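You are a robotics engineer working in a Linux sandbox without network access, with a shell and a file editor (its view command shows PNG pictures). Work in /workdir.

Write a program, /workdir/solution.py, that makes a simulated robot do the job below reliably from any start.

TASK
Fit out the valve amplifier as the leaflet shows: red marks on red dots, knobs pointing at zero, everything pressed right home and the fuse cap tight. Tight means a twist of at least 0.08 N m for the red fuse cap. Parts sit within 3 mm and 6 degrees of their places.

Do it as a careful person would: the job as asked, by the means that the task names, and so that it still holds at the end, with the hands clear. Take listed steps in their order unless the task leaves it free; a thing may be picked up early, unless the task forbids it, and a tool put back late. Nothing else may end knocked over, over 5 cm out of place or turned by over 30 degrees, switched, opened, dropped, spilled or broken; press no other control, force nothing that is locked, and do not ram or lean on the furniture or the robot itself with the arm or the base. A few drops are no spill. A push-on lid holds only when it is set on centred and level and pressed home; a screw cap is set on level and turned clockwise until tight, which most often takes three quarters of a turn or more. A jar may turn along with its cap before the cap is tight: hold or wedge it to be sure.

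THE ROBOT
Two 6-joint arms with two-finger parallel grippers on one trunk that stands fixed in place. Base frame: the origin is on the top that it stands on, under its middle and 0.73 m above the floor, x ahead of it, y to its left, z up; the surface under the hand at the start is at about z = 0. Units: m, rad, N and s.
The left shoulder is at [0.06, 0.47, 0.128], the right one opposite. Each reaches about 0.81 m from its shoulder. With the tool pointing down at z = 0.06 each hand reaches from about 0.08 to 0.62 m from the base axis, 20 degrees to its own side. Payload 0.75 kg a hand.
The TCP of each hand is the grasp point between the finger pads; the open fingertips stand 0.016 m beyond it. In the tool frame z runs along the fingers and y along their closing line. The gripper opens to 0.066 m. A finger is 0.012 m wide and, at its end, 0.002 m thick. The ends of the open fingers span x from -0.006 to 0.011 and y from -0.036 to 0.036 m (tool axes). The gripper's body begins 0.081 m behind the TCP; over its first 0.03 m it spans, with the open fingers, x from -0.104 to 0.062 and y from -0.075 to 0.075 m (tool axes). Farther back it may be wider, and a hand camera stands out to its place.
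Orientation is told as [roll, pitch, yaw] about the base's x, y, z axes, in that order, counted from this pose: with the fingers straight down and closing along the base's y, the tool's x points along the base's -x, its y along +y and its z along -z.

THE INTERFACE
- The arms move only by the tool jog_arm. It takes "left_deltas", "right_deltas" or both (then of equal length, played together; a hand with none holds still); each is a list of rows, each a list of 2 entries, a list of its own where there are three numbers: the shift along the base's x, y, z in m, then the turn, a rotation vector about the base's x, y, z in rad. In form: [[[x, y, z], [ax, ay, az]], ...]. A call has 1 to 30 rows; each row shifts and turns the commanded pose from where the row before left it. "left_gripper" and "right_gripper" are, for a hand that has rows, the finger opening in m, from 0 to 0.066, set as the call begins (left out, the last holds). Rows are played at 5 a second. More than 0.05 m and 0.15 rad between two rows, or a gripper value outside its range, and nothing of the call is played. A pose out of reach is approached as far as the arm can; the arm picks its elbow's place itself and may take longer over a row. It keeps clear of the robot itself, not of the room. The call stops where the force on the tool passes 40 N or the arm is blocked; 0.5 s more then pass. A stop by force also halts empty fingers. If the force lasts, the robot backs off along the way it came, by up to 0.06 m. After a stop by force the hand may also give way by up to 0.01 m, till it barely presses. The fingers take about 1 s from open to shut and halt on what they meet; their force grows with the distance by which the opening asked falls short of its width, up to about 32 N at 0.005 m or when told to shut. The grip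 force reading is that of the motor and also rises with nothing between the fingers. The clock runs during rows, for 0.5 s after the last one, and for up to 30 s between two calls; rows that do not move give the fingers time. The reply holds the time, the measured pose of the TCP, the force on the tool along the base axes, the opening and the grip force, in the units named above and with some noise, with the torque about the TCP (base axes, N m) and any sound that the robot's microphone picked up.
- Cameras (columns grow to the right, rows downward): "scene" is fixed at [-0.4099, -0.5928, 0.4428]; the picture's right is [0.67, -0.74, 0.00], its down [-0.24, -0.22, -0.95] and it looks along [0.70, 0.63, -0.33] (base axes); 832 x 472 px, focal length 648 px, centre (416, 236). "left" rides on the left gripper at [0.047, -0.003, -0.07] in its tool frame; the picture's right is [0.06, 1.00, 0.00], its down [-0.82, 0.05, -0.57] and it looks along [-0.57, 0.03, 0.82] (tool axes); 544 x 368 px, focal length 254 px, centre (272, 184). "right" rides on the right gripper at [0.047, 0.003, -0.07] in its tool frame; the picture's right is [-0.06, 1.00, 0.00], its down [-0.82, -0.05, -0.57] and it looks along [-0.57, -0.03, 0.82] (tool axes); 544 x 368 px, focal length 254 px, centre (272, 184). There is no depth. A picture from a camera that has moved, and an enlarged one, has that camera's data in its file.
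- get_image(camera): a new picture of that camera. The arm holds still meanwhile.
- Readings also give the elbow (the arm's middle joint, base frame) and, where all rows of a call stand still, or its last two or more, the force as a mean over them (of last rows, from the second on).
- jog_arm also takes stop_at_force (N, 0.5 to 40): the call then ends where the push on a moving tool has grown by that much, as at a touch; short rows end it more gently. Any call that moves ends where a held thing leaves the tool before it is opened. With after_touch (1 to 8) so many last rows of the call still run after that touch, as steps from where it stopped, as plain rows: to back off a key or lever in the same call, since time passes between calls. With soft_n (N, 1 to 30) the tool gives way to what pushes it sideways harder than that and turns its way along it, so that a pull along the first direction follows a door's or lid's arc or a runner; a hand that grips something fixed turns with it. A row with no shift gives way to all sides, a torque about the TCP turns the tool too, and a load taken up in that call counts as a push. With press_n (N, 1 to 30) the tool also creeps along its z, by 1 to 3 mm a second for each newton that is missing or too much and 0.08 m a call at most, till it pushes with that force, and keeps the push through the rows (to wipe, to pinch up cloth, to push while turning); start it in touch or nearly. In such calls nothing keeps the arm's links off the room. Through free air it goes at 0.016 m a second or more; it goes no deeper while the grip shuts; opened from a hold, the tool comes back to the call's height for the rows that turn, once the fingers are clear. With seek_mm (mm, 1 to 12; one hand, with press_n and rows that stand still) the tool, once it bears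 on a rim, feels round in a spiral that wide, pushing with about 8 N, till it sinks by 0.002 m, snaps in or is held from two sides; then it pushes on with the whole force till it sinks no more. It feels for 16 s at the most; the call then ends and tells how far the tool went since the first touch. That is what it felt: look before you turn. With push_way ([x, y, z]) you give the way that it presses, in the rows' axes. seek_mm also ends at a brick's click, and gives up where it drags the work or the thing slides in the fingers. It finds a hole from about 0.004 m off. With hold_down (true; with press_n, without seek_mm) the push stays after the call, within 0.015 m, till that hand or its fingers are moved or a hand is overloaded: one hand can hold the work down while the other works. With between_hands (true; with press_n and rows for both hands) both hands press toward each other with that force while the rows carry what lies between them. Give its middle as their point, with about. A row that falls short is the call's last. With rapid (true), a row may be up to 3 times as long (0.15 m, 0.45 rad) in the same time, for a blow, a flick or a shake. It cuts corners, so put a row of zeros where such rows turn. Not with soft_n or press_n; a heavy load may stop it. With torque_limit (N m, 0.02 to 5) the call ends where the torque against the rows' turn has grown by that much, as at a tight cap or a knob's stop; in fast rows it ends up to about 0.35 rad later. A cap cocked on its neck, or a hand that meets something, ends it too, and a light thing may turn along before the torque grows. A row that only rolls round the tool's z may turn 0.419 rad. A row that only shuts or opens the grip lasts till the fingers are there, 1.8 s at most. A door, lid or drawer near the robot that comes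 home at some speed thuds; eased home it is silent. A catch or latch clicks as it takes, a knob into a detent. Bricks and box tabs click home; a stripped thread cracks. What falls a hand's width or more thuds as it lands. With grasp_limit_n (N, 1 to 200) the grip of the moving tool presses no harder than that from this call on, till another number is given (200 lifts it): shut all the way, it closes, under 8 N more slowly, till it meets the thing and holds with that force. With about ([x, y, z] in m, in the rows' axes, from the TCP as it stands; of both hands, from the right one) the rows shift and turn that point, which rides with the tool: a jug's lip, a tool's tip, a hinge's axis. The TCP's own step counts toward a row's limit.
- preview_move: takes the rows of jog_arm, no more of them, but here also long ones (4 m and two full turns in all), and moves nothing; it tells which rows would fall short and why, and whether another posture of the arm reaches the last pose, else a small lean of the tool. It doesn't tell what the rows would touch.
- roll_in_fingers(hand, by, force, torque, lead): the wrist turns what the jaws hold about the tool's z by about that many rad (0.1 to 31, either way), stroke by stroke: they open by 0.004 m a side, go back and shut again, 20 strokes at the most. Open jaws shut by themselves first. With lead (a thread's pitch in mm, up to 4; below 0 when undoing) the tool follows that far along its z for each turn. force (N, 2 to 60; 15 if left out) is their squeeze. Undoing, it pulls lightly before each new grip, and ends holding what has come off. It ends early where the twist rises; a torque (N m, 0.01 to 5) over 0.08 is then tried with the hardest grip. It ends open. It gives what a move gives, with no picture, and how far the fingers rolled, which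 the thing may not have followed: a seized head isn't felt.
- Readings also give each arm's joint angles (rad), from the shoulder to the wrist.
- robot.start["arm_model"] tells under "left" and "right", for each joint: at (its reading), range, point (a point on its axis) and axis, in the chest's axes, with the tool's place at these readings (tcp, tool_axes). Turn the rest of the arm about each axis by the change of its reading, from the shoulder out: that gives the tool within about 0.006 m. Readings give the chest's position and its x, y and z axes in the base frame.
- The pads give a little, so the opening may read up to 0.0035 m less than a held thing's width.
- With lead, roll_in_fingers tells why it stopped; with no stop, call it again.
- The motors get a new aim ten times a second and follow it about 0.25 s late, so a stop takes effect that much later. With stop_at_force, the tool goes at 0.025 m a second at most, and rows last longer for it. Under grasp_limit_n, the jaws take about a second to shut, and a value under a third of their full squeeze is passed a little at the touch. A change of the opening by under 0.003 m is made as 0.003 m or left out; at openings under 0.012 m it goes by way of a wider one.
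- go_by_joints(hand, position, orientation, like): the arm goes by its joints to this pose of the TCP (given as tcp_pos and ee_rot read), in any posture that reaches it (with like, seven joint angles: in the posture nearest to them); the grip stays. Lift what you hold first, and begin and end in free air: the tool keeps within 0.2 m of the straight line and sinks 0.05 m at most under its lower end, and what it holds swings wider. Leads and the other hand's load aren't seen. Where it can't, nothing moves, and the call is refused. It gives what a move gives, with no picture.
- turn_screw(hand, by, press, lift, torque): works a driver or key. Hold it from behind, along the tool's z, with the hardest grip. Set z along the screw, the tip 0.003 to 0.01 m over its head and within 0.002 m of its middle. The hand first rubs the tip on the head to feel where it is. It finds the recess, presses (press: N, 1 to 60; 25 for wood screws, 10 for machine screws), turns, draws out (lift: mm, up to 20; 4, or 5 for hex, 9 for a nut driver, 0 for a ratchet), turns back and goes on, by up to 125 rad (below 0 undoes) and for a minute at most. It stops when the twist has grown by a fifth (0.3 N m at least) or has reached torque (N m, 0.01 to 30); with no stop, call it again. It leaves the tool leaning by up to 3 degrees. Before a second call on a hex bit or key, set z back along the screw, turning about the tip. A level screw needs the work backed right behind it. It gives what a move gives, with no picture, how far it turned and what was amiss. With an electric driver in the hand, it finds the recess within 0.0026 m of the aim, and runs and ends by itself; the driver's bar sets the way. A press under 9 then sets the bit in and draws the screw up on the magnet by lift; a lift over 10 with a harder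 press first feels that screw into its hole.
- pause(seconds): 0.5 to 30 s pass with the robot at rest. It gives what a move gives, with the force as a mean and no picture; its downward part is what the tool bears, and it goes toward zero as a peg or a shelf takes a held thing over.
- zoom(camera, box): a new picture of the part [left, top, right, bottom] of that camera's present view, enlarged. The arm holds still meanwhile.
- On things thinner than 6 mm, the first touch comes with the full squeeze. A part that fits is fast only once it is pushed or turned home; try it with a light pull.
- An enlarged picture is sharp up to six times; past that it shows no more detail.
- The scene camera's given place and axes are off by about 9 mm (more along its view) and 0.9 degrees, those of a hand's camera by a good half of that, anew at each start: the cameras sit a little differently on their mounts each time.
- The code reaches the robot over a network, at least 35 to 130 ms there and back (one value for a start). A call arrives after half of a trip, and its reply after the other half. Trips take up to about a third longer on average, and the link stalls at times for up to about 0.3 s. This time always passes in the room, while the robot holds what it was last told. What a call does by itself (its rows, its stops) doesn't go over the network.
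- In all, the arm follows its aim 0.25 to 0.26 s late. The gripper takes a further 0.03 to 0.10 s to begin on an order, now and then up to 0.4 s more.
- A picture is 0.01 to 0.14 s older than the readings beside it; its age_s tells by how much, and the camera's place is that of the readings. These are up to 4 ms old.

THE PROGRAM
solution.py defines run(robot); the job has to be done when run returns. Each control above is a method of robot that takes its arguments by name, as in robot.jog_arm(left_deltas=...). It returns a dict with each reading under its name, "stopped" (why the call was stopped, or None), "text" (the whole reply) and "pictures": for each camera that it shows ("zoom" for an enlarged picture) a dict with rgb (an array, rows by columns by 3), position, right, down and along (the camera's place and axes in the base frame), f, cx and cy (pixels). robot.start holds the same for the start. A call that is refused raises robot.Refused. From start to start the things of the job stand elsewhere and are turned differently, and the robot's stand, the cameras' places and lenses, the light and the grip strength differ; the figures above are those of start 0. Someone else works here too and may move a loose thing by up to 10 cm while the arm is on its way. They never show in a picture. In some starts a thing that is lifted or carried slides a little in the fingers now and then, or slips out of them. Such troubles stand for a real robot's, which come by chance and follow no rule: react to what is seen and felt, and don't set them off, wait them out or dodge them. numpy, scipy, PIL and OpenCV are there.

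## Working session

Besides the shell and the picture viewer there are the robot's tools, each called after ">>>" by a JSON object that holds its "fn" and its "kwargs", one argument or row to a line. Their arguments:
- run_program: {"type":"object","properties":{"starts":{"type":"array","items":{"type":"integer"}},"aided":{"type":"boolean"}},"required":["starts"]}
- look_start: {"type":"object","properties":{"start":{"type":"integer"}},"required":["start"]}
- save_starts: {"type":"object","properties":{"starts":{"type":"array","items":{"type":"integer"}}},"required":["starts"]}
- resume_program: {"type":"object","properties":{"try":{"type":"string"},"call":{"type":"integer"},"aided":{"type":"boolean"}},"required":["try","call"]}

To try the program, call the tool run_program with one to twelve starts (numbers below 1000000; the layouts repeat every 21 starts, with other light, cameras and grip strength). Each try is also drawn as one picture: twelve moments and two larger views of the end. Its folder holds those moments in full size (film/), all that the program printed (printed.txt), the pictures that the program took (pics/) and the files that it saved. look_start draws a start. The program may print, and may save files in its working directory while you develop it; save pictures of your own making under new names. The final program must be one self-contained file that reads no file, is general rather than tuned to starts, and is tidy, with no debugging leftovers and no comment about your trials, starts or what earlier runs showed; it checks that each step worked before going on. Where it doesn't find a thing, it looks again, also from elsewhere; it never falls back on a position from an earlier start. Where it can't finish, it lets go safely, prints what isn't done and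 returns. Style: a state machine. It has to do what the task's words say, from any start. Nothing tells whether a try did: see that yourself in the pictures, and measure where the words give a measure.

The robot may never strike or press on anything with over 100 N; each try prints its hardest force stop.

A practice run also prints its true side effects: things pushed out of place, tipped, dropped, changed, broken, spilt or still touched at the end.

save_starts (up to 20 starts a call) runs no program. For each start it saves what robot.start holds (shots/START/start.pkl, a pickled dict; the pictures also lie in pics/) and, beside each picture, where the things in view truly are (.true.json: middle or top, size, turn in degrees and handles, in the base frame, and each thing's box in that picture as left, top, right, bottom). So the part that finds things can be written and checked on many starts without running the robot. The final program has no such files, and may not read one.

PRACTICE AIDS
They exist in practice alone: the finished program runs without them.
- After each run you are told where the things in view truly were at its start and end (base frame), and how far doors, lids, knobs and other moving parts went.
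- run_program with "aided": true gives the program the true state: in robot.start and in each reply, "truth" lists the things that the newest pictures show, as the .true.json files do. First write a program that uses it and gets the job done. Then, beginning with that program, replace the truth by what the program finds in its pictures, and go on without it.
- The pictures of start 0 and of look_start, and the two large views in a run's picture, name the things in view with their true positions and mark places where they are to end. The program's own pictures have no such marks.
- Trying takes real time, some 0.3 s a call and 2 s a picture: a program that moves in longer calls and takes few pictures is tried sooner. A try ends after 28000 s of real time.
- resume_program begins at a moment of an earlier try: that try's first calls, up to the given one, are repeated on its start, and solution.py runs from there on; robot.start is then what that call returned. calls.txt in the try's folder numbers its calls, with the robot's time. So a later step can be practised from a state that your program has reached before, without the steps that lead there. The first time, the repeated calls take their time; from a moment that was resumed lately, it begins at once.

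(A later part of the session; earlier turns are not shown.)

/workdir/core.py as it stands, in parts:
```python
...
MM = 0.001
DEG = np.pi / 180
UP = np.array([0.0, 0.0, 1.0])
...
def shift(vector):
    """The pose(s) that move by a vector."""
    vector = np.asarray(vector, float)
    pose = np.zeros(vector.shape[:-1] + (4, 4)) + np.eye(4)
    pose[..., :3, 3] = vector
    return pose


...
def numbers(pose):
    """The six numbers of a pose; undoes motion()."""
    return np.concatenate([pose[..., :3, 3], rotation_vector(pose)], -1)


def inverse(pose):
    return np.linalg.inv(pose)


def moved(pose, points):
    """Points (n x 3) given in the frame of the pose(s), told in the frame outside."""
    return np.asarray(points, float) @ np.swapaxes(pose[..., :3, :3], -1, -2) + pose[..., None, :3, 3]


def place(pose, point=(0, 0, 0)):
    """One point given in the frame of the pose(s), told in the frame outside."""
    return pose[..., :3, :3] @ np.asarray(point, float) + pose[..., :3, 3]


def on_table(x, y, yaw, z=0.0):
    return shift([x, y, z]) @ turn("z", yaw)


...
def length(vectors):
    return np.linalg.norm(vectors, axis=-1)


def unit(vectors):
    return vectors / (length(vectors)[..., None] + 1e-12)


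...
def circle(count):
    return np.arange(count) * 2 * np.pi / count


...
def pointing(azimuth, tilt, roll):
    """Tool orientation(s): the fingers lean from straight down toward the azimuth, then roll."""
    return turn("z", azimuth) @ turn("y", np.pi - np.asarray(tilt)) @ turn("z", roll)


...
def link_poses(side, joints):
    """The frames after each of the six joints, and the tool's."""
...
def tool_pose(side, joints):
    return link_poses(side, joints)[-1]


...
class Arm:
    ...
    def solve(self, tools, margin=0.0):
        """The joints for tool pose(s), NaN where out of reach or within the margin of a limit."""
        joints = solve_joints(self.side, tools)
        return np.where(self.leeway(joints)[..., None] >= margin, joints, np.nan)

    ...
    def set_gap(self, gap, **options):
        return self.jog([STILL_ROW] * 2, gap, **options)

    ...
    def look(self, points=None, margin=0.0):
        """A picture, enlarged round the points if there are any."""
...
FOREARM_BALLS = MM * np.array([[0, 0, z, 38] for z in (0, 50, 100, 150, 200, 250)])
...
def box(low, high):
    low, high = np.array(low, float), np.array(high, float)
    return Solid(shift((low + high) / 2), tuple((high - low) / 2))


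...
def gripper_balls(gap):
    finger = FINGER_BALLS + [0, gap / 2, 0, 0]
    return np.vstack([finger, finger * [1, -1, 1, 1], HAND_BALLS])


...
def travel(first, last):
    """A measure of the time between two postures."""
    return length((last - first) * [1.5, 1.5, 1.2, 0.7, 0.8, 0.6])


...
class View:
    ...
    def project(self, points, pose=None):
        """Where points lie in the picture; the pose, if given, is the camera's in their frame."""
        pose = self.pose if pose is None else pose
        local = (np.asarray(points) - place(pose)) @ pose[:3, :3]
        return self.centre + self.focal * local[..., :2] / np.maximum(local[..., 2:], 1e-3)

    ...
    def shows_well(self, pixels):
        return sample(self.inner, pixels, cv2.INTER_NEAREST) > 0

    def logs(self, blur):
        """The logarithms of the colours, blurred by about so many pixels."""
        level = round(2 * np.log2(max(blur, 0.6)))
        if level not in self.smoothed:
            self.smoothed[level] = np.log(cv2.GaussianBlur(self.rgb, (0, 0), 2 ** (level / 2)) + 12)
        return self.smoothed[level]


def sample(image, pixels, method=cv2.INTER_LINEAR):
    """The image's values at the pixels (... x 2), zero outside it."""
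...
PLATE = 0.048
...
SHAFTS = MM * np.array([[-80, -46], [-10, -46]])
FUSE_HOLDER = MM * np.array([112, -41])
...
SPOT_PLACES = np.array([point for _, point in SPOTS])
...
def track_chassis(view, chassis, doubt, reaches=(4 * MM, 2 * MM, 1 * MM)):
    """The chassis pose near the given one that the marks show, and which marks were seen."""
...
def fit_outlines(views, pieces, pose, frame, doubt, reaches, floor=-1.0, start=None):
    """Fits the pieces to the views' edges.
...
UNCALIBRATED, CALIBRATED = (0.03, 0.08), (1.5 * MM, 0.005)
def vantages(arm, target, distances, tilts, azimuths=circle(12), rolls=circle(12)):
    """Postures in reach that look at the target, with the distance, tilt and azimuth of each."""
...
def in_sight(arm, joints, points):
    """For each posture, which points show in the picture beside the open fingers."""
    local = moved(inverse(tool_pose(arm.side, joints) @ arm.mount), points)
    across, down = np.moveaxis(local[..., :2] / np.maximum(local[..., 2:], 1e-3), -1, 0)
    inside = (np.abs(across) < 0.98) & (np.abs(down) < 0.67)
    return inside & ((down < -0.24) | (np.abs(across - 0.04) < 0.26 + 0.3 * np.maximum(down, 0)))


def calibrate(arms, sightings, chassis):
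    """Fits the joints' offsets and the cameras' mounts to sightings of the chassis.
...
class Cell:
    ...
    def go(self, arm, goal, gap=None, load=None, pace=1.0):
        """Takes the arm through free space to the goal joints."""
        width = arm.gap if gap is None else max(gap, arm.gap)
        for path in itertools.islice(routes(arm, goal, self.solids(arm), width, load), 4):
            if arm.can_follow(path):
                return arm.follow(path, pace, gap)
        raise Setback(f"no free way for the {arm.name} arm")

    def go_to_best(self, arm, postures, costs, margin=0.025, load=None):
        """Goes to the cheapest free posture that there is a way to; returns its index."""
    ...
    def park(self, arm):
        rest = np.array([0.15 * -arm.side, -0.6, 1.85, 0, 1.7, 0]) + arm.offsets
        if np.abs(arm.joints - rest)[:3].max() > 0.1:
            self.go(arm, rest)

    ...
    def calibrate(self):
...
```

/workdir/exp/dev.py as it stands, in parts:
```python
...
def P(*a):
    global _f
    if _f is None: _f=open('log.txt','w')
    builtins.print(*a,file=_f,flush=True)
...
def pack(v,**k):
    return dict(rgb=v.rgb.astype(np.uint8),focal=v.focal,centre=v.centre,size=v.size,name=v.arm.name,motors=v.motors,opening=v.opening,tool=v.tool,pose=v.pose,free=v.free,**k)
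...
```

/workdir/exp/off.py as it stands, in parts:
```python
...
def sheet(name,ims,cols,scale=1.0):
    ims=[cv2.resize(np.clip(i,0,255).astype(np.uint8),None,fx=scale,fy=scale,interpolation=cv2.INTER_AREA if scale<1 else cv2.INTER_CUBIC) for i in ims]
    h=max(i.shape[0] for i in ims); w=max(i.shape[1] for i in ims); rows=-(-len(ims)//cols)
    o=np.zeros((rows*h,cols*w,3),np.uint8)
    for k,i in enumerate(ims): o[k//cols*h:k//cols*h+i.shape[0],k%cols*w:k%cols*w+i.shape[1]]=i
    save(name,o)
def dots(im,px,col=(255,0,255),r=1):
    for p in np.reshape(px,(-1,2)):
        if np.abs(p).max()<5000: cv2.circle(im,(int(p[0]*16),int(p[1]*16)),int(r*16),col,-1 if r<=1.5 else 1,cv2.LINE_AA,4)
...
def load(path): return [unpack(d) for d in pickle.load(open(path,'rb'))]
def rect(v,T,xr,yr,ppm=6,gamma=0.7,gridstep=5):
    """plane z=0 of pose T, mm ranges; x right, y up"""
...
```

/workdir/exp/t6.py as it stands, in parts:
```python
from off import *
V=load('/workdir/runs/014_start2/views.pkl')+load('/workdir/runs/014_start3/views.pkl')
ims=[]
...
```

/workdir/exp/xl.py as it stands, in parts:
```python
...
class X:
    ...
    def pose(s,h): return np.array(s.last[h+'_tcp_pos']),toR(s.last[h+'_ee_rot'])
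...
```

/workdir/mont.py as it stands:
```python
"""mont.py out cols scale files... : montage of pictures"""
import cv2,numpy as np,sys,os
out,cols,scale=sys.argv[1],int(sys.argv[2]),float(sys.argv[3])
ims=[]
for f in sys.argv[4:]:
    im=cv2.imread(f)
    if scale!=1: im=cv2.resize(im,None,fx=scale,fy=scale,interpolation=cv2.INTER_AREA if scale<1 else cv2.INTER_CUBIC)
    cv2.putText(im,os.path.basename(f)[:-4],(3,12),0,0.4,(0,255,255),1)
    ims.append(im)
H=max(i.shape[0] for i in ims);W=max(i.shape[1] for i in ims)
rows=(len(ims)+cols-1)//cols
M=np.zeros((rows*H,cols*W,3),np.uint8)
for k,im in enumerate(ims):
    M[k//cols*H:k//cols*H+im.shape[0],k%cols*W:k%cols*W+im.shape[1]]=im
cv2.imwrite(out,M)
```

View /workdir/v/a.png

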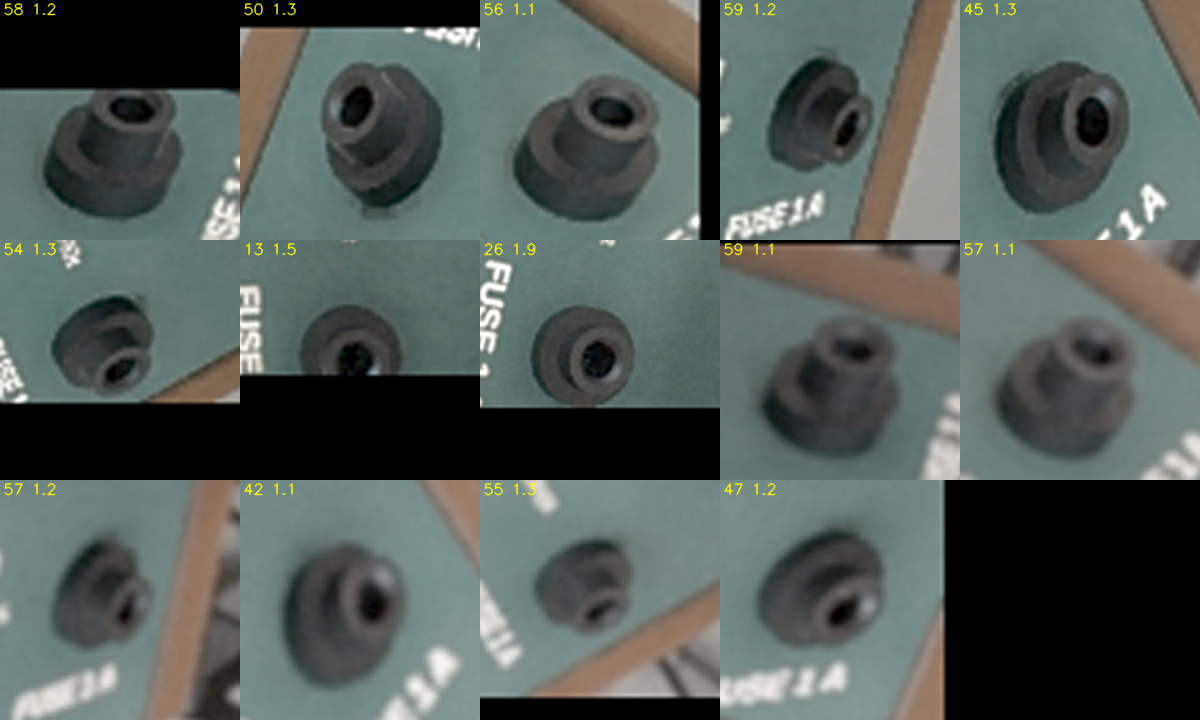

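```bash
cd /workdir/exp && cat > t7.py <<'E'
from off import *
V=load('/workdir/runs/014_start2/views.pkl')+load('/workdir/runs/014_start3/views.pkl')
C=[v for v in V if v.tag=='cal']
for v in C: v.pose=v.cam
def ringmap(views,c,rs,zs):
    a=circle(48); r,z=np.meshgrid(rs,zs); out=0
    for v in views:
        def pts(dr): return np.stack([c[0]+(r[...,None]+dr)*np.cos(a),c[1]+(r[...,None]+dr)*np.sin(a),z[...,None]+0*a],-1)
        p=v.project(pts(0)); n=unit(v.project(pts(1e-4))-p)
        t=unit(np.roll(p,1,-2)-np.roll(p,-1,-2)); n=t[...,::-1]*[1,-1]
        L=v.logs(0.6); d=length(sample(L,p+0.7*n)-sample(L,p-0.7*n))*v.shows_well(p)
        out=out+np.minimum(d,0.3).mean(-1)
    return out/len(views)
def peaks(m,rs,zs,z0):
    from scipy.ndimage import maximum_filter
    k=np.argwhere((m==maximum_filter(m,7))); k=sorted(k,key=lambda i:-m[tuple(i)])[:7]
    return [(round(rs[j]*1000,1),round((zs[i]-z0)*1000,1),round(float(m[i,j]),3)) for i,j in k]
rs=np.arange(1.5,14,0.2)*MM; zs=PLATE+np.arange(-1,22,0.2)*MM
best=max((ringmap(C,FUSE_HOLDER+MM*np.array([dx,dy]),rs[::2],zs[::2]).max(),dx,dy) for dx in(-1,0,1,2) for dy in(-3,-2,-1,0,1))
print(best)
m=ringmap(C,FUSE_HOLDER+MM*np.array(best[1:]),rs,zs); print(np.array(peaks(m,rs,zs,PLATE)))
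m2=ringmap(C,SHAFTS[0],rs,zs); print(np.array(peaks(m2,rs,zs,PLATE)))
ims=[cv2.resize(np.repeat((255*(x/x.max())**2)[::-1,:,None],3,2),None,fx=4,fy=4) for x in(m,m2)]
for v in C[:12]:
    c=np.array([*SHAFTS[0],PLATE+0.008]); px=v.project(c); d=c-place(v.pose); r=int(0.016*v.focal/length(d))
    M=np.float32([[120/r,0,120-px[0]*120/r],[0,120/r,120-px[1]*120/r]])
    ims.append(cv2.warpAffine((255*(v.rgb/255)**0.8).astype(np.uint8),M,(240,240),flags=cv2.INTER_CUBIC))
sheet('a.png',[ims[0],ims[1],np.vstack(ims[2:4]),np.vstack(ims[4:6]),np.vstack(ims[6:8])],5)
E
python3 t7.py; python3 ../mont.py ../v/b.png 3 0.55 ../runs/004_start5/pics/00[1-6]_zoom.png
```

```text
(np.float32(0.11388644), -1, -1)
[[ 3.5  10.6   0.11]
 [10.3   1.8   0.1 ]
 [ 9.7   5.2   0.1 ]
 [ 6.7  11.2   0.09]
 [ 1.5  12.2   0.09]
 [ 8.7   7.2   0.09]
 [ 1.7   8.    0.09]]
[[ 2.3  12.2   0.25]
 [ 5.5   2.    0.24]
 [ 2.9   1.8   0.19]
 [ 7.5  17.2   0.06]
 [11.5  11.    0.05]
 [ 9.3  14.2   0.05]
 [13.9  13.6   0.05]]
```

View /workdir/v/a.png

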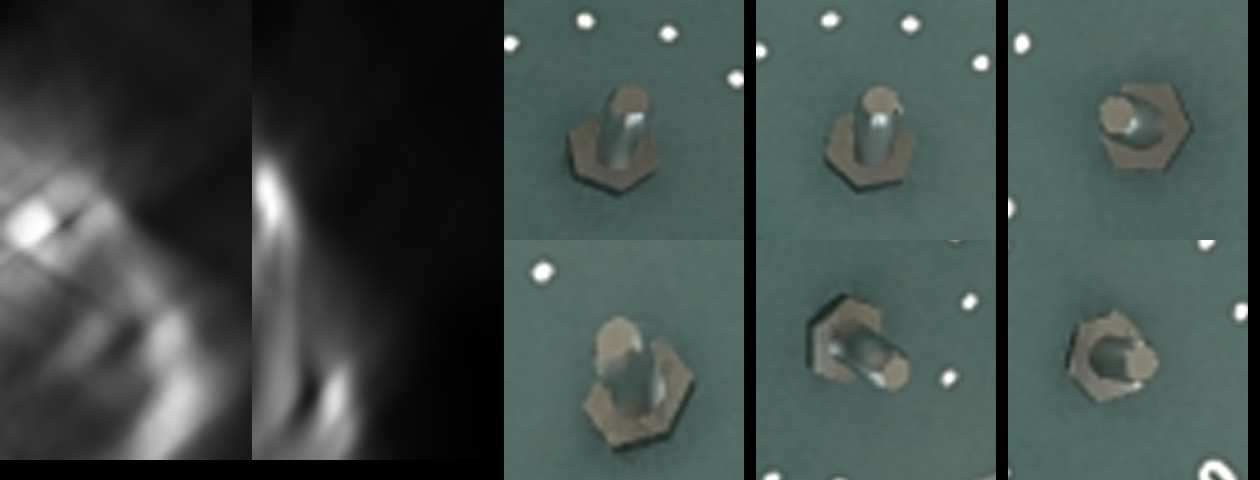

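```bash
cd /workdir && cat > solution.py <<'E'
import sys; sys.path[:0]=['/workdir','/workdir/exp']
from core import *
from dev import *
@guarded
def run(robot):
    c=Cell(robot); out=[]
    S,err=c.calibrate(); L,R=c.arms
    ch=c.chassis; h=place(ch,[*FUSE_HOLDER,PLATE+0.008]); vis=[R.joints]
    c.unknown=[box([-0.1,-0.7,0],[0.8,0.7,0.115]),c.unknown[1]]
    J,_,tl,az=vantages(R,place(ch,[0.05,-0.02,PLATE]),[0.24],DEG*np.array([5,25,45,55]),circle(16),circle(16))
    sh=in_sight(R,J,moved(ch,np.vstack([SPOT_PLACES,[*FUSE_HOLDER,PLATE]]))); ok=sh[:,-1]&(sh.mean(1)>0.7); J=J[ok]
    d=unit(place(tool_pose(-1,J)@R.mount)-h); seen=[UP*-1]
    for k in range(7):
        i=c.go_to_best(R,J,-np.min([length(d-s) for s in seen],0)+0.02*travel(R.joints,J),margin=0.01); seen.append(d[i])
        v=R.look(np.vstack([moved(ch,SPOT_PLACES),h]),0.02); f,sp=track_chassis(v,ch,CALIBRATED); P(len(sp),numbers(inverse(ch)@f)*1000)
        z=R.look([h],0.025); out.append(pack(z,tag='holder',cam=inverse(f)@z.pose)); out.append(pack(v,tag='chassis',cam=inverse(f)@v.pose))
    # leaflet
    J,_,tl,az=vantages(R,[0.56,0.0,0.12],[0.42,0.48],DEG*np.array([50,60]),DEG*np.array([0,15,30]),DEG*np.array([0,180]))
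    try:
        c.go_to_best(R,J,az); out.append(pack(R.look(),tag='leaflet'))
        for y in(0.13,-0.07):
            for z in(0.19,0.07): out.append(pack(R.look([[0.5+z*0.7,y,z]],0.08),tag='leaflet'))
    except Setback as e: P(e)
    # portraits
    c.park(R); T=np.array([0.25,-0.05,0.30])
    for az_,tilt,roll,gap in((1.1,0.5,np.pi/2,0.066),(1.1,0.5,0,0.03),(1.1,0.5,-np.pi/2,0.03),(1.1,0.5,2.9,0.0)):
        c.go(R,R.solve(shift(T)@pointing(az_,tilt,roll)),gap); R.set_gap(gap); R.set_gap(gap)
        if gap>0.06:
            J,_,tl,az=vantages(L,T+[0,-0.03,0.08],[0.36],DEG*np.array([75,85]),DEG*np.array([-70,-80,-60]),circle(4)); c.go_to_best(L,J,-tl)
        v=L.look([place(R.tool,[0,0,-0.08])],0.13); out.append(pack(v,tag='portrait',other=R.joints,gap=R.opening))
        v=L.look([place(R.tool,[0,0,-0.02])],0.05); out.append(pack(v,tag='portrait',other=R.joints,gap=R.opening))
    pickle.dump(out,open('views.pkl','wb'))
E
```

```text
(no output)
```

>>> {"fn": "run_program", "kwargs": {
  "starts": [3],
  "aided": true
}}

```text
start 3: the program ran to its end; ended at 213 s after 131 calls; force stops 0; side effects: none; picture: runs/015_start3/film.png
truly, at the start (base frame, m): amplifier chassis middle [0.361, 0.006, 0.048], turned -85.0 degrees; small valve middle [0.163, 0.281, 0.015], turned -21.0 degrees; small valve middle [0.219, 0.139, 0.015], turned 9.0 degrees; large valve middle [0.338, 0.237, 0.059], turned -105.0 degrees; blue can capacitor middle [0.433, 0.294, 0.017], turned 26.0 degrees; red fuse cap middle [0.199, -0.287, 0.011], turned 103.0 degrees; large cream knob middle [0.037, 0.081, 0.01], turned 114.0 degrees; small cream knob middle [0.2, 0.023, 0.01], turned 140.0 degrees; valve guard middle [0.34, -0.283, 0.032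], turned -70.0 degrees; beech valve block middle [0.305, 0.27, 0.011], turned -90.0 degrees; beech fuse block middle [0.179, -0.133, 0.008], turned -87.0 degrees; leaflet middle [0.582, 0.029, 0.133], turned -91.0 degrees; green dotted key middle [0.365, -0.398, 0.009], turned -89.0 degrees
truly, at the end (base frame, m): amplifier chassis middle [0.361, 0.006, 0.048], turned -85.0 degrees; ceramic fuse middle [0.179, -0.133, 0.021], turned -87.0 degrees; small valve middle [0.163, 0.281, 0.015], turned -21.0 degrees; small valve middle [0.219, 0.139, 0.015], turned 9.0 degrees; large valve middle [0.338, 0.237, 0.059], turned -105.0 degrees; blue can capacitor middle [0.433, 0.294, 0.017], turned 26.0 degrees; red fuse cap middle [0.199, -0.287, 0.011], turned 103.0 degrees; large cream knob middle [0.037, 0.081, 0.01], turned 114.0 degrees; small cream knob middle [0.2, 0.023, 0.01], turned 140.0 degrees; valve guard middle [0.34, -0.283, 0.032], turned -70.0 degrees; beech fuse block middle [0.179, -0.133, 0.008], turned -87.0 degrees; leaflet middle [0.582, 0.029, 0.133], turned -91.0 degrees; beech valve block middle [0.305, 0.27, 0.011], turned -90.0 degrees
```

```bash
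cd /workdir/exp && cat ../runs/015_start3/log.txt; cat > t7.py <<'E'
from off import *
V=load('/workdir/runs/015_start3/views.pkl')
C=[v for v in V if v.tag=='holder']
for v in C: v.pose=v.cam
def ringmap(views,c,rs,zs):
    a=circle(48); r,z=np.meshgrid(rs,zs); out=0
    for v in views:
        def pts(dr): return np.stack([c[0]+(r[...,None]+dr)*np.cos(a),c[1]+(r[...,None]+dr)*np.sin(a),z[...,None]+0*a],-1)
        p=v.project(pts(0))
        t=unit(np.roll(p,1,-2)-np.roll(p,-1,-2)); n=t[...,::-1]*[1,-1]
        L=v.logs(1.4); d=length(sample(L,p+1.5*n)-sample(L,p-1.5*n))*v.shows_well(p)
        out=out+np.minimum(d,0.2).mean(-1)
    return out/len(views)
def peaks(m,rs,zs,z0):
    from scipy.ndimage import maximum_filter
    k=np.argwhere((m==maximum_filter(m,7))); k=sorted(k,key=lambda i:-m[tuple(i)])[:7]
    return [(round(rs[j]*1000,1),round((zs[i]-z0)*1000,1),round(float(m[i,j]),3)) for i,j in k]
if __name__=='__main__':
  rs=np.arange(1.5,14,0.2)*MM; zs=PLATE+np.arange(-1,22,0.2)*MM
  best=max((ringmap(C,FUSE_HOLDER+MM*np.array([dx,dy]),rs[::2],zs[::2]).max(),dx,dy) for dx in np.arange(-2.5,1,.5) for dy in np.arange(-2,1.1,.5))
  print(best)
  m=ringmap(C,FUSE_HOLDER+MM*np.array(best[1:]),rs,zs); print(np.array(peaks(m,rs,zs,PLATE)))
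  sheet('a.png',[(255*(v.rgb[:,90:-90]/255)**0.6) for v in C],7,0.5)
  L=[v for v in V if v.tag=='leaflet']; sheet('b.png',[v.rgb for v in L[1:]],2,1)
E
python3 t7.py
```

```text
43 [-0.17 -0.68 -0.05 -1.57  0.48 -0.53]
38 [-0.78 -0.72  0.34 -1.02  2.22 -0.9 ]
37 [-0.46 -0.1   0.2   0.14 -0.26 -0.25]
37 [-0.66 -0.65  0.36 -1.12  1.34  1.62]
41 [-0.62 -0.26  0.2  -2.   -0.01  4.84]
37 [-0.48 -0.06  0.23 -0.53  1.    0.18]
38 [-0.34  0.24  0.23  1.23  1.03 -0.41]
(np.float32(0.19996735), np.float64(0.0), np.float64(-1.0))
[[ 3.3   9.8   0.2 ]
 [ 4.3  11.2   0.19]
 [10.1   4.8   0.17]
 [ 6.5  10.8   0.15]
 [10.1  -0.2   0.14]
 [ 6.5   5.    0.13]
 [ 6.3   4.2   0.13]]
```

View /workdir/v/b.png

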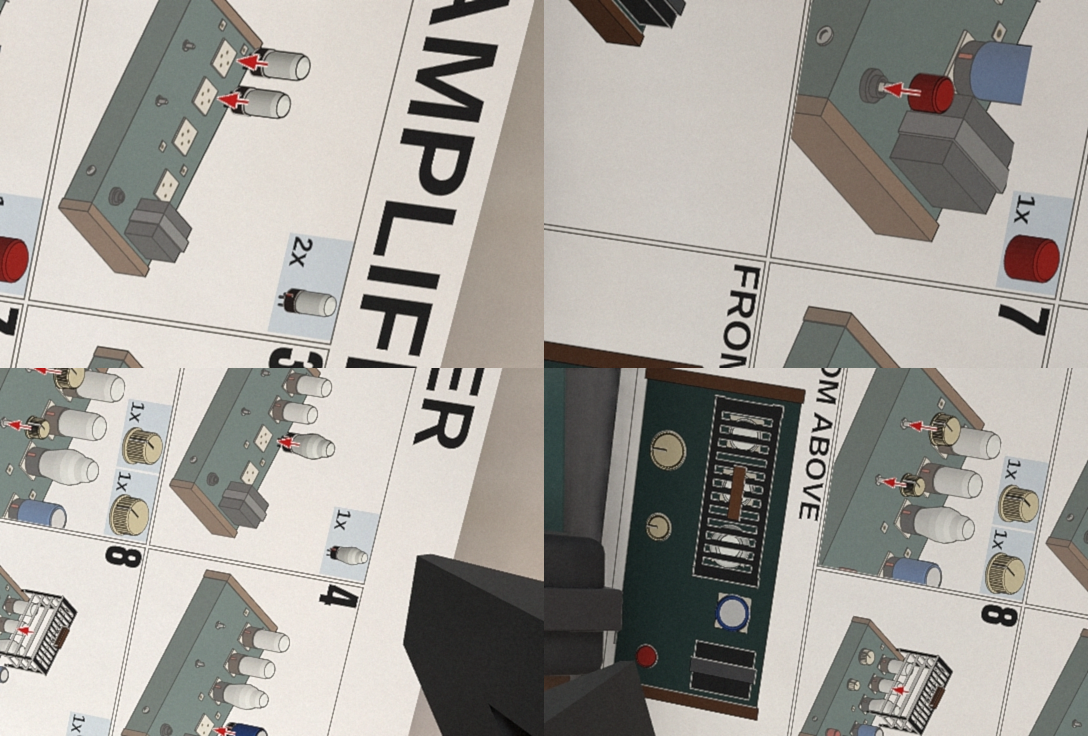

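View /workdir/v/a.png

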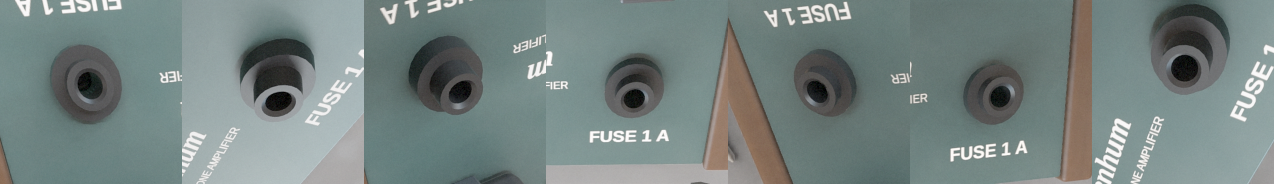

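```bash
cd /workdir/exp && cat > t8.py <<'E'
from off import *
V=load('/workdir/runs/015_start3/views.pkl')
L=[v for v in V if v.tag=='leaflet']
a=cv2.resize(np.rot90(L[4].rgb[20:200,60:200],1),None,fx=3.5,fy=3.5,interpolation=cv2.INTER_CUBIC)
v=[v for v in V if v.tag=='chassis'][0]; v.pose=v.cam
b=rect(v,shift(UP*PLATE),(-115,25),(-80,-10),ppm=5,gridstep=1000)
ims=[]
for v in V:
    if v.tag!='portrait': continue
    im=np.ascontiguousarray((255*(v.rgb/255)**0.6).astype(np.uint8))
    fr=link_poses(-1,v.other)
    for T,B in((fr[6],gripper_balls(v.gap)),(fr[2],FOREARM_BALLS)):
        C=moved(T,B[:,:3]); px=v.project(C); d=(C-place(v.pose))@v.pose[:3,2]
        for p,r in zip(px,B[:,3]*v.focal/d): dots(im,p,(0,255,0),max(r,1.6))
    ims.append(im)
sheet('a.png',[a,b],2); sheet('b.png',ims[0::2]+ims[1::2][:2],3,0.85)
E
python3 t8.py
```

```text
(no output)
```

View /workdir/v/a.png

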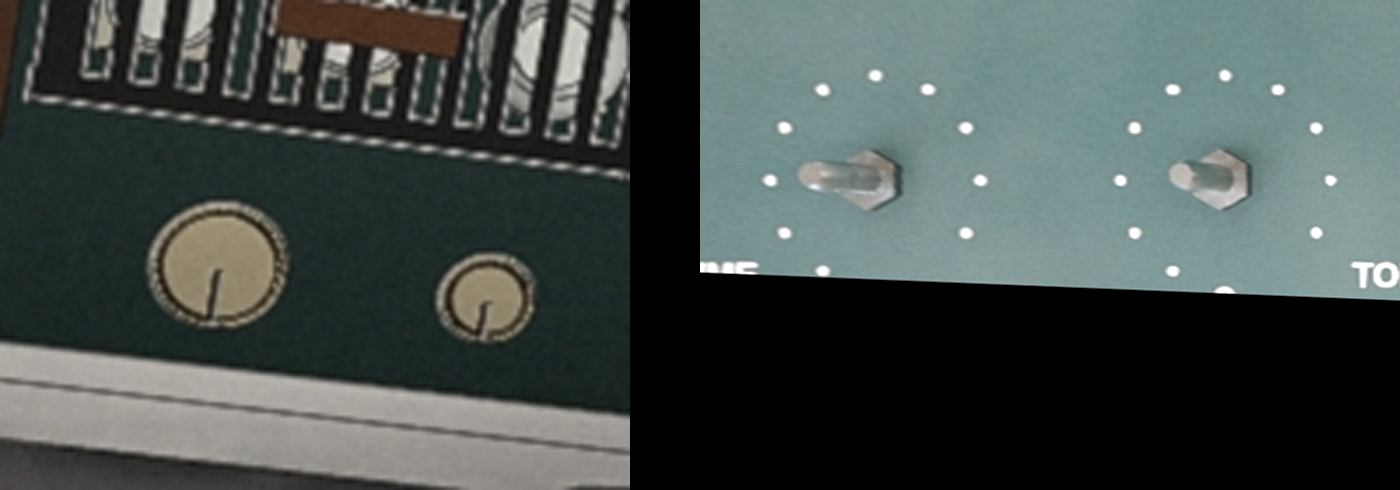

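View /workdir/v/b.png

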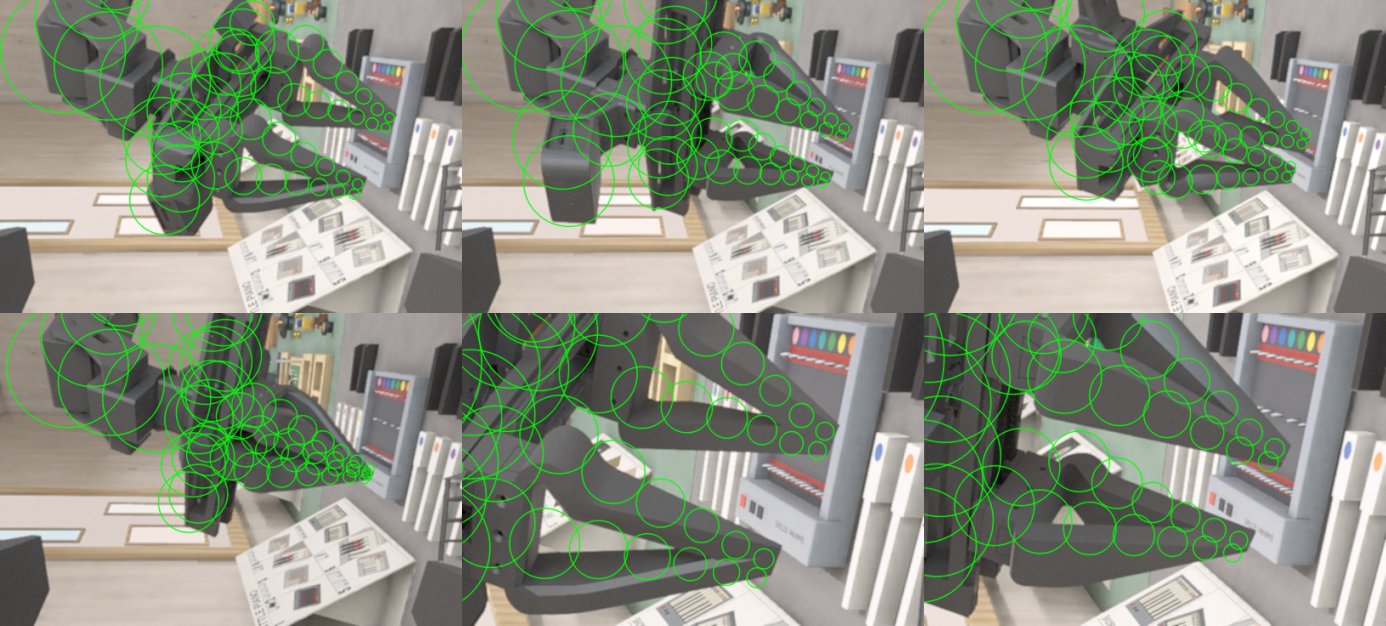

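```bash
cd /workdir/exp && cat > t8.py <<'E'
from off import *
V=load('/workdir/runs/015_start3/views.pkl')
x,y,z=np.meshgrid(np.arange(-35,50,1.),np.arange(-15,50,1.),np.arange(-80,22,1.),indexing='ij')
Pn=np.stack([x,y,z],-1)*MM; keep=np.ones(x.shape,bool)
for v in V:
    if v.tag=='portrait': T=tool_pose(-1,v.other); gap=v.gap; thr=62
    elif v.tag in('chassis','leaflet'): continue
    else: continue
    g=cv2.GaussianBlur(v.rgb.max(-1),(0,0),0.7); g=cv2.erode(g,np.ones((5,5)))
    for s in(1,-1):
        px=v.project(moved(T,((Pn+[0,gap/2,0])*[1,s,1]).reshape(-1,3))).reshape(*x.shape,2)
        keep&=sample(g,px)<thr
for zz in(18,16,14,10,5,0,-10,-20,-30,-40,-50,-55,-60,-65,-70,-75):
    k=keep[:,:,int(zz+80)]
    if k.any(): print(zz,'x',x[:,:,0][k].min(),x[:,:,0][k].max(),'y',y[:,:,0][k].min(),y[:,:,0][k].max())
ims=[cv2.resize(np.repeat(keep[:,:,int(zz+80)].T[::-1,:,None]*200.,3,2),None,fx=2.5,fy=2.5,interpolation=0) for zz in(14,5,0,-10,-20,-30,-40,-50,-55,-60,-65,-70)]
for im in ims:
    for k in range(-30,50,10): im[:,int((k+35)*2.5),1]=255 if k==0 else 120
    for k in range(-10,50,10): im[int((49-k)*2.5),:,1]=255 if k==0 else 120
sheet('a.png',ims,6)
E
python3 t8.py
```

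```text
16 x -2.0 9.0 y -2.0 3.0
14 x -3.0 9.0 y -3.0 3.0
10 x -5.0 11.0 y -4.0 6.0
5 x -7.0 12.0 y -7.0 9.0
0 x -10.0 13.0 y -5.0 11.0
-10 x -15.0 16.0 y -5.0 16.0
-20 x -33.0 35.0 y -15.0 33.0
-30 x -35.0 34.0 y -15.0 27.0
-40 x -35.0 46.0 y -15.0 32.0
-50 x -35.0 39.0 y -15.0 37.0
-55 x -35.0 39.0 y -15.0 36.0
-60 x -35.0 42.0 y -15.0 40.0
-65 x -35.0 49.0 y -15.0 41.0
-70 x -35.0 49.0 y -15.0 49.0
-75 x -35.0 47.0 y -15.0 49.0
```

View /workdir/v/a.png

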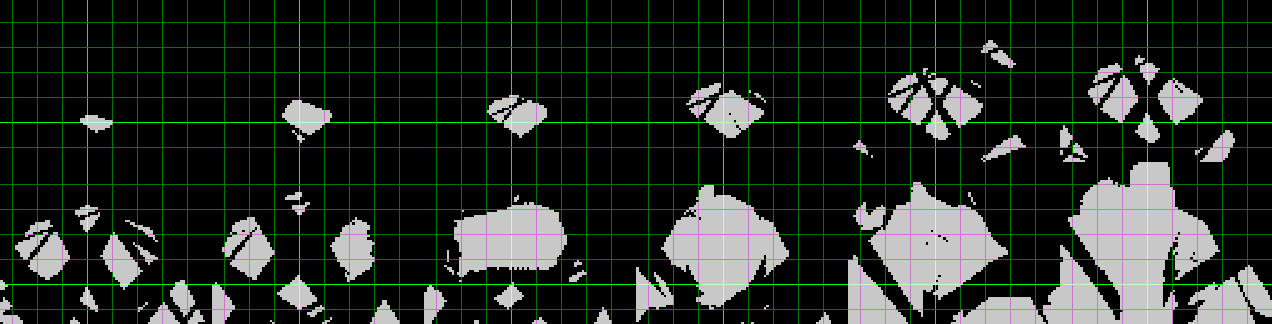

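```bash
cd /workdir
python3 - <<'E'
import json,glob,collections
d=collections.defaultdict(set)
for f in glob.glob('shots/*/pics/*.true.json'):
    for t in json.load(open(f))['things']: d[t['name']].add((t['tilt'],t['centre'][2],tuple(t['size'])))
for k,v in d.items(): print(k,sorted(v)[:6])
E
cd exp; cat > t9.py <<'E'
from t7 import *
V=load('/workdir/runs/014_start2/views.pkl')+load('/workdir/runs/014_start3/views.pkl')
for v in V:
    if v.tag!='beech valve block': continue
    t=v.thing; sh=VALVE_BLOCK_SHAPE; pose=on_table(*t['centre'][:2],np.radians(t['yaw']))
    f=fit_outlines([v],sh.body[:1],pose,pose,[.01,.01,.0007,.01,.01,.2],(8*MM,5*MM,3*MM,1.5*MM)); v.pose=inverse(f.pose)@v.pose
    rs=np.arange(9,17,0.2)*MM; o=[]
    for sx in(-1,1):
        for sy in(-1,1):
            m=[(ringmap([v],MM*np.array([sx*33+dx,sy*33+dy]),rs,np.array([0.021]))[0],dx,dy) for dx in np.arange(-2,2.1,.5) for dy in np.arange(-2,2.1,.5)]
            b=max(m,key=lambda e:e[0].max()); o.append([b[0].max(),rs[b[0].argmax()]*1000,b[1]*sx,b[2]*sy])
    print('%.2f'%f.score,np.array(o).ravel())
E
python3 t9.py
```

```text
amplifier chassis [(0, 0.048, (0.304, 0.154, 0.095))]
small valve [(0, 0.05, (0.031, 0.031, 0.089)), (91, 0.015, (0.031, 0.031, 0.089)), (93, 0.015, (0.031, 0.031, 0.089))]
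large valve [(0, 0.059, (0.039, 0.039, 0.107)), (86, 0.018, (0.039, 0.039, 0.107))]
blue can capacitor [(90, 0.017, (0.034, 0.034, 0.078))]
red fuse cap [(0, 0.011, (0.022, 0.022, 0.022))]
large cream knob [(0, 0.01, (0.035, 0.035, 0.019))]
small cream knob [(0, 0.01, (0.025, 0.025, 0.019))]
valve guard [(0, 0.072, (0.162, 0.064, 0.143)), (90, 0.032, (0.162, 0.064, 0.143))]
beech valve block [(0, 0.011, (0.124, 0.124, 0.021))]
beech fuse block [(0, 0.008, (0.04, 0.04, 0.016))]
leaflet [(0, 0.133, (0.42, 0.193, 0.265))]
green dotted key [(0, 0.009, (0.022, 0.14, 0.018))]
black key [(0, 0.015, (0.011, 0.088, 0.029))]
purple dotted key [(0, 0.009, (0.022, 0.14, 0.018))]
ceramic fuse [(0, 0.021, (0.006, 0.006, 0.032))]
orange dotted key [(0, 0.009, (0.022, 0.14, 0.018))]
blue dotted key [(0, 0.009, (0.022, 0.14, 0.018))]
0.76 [ 0.2 12.   0.5 -0.   0.2 12.   0.5 -0.5  0.2 11.8 -1.  -0.   0.2 11.8 -1.   0. ]
0.67 [ 0.2 11.8  1.  -1.   0.2 12.   0.5  1.5  0.2 11.6 -2.  -1.5  0.2 11.6 -1.5  1.5]
0.62 [ 0.2 11.8  2.  -0.   0.2 11.8  2.  -0.5  0.2 11.4 -2.   0.5  0.2 11.8 -2.  -0.5]
0.64 [ 0.2  12.   -0.    0.5   0.2  12.   -0.   -1.5   0.2  11.8  -1.    0.5   0.16  9.2   0.5  -2.  ]
0.50 [ 0.2  11.4   1.5   0.5   0.2  11.6   1.   -0.5   0.2  11.4  -2.    1.    0.17 15.   -1.5   2.  ]
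0.61 [ 0.2  11.6   1.5   1.    0.2  11.6   2.   -1.    0.2  11.2  -2.    1.    0.17 15.   -2.   -1.5 ]
```

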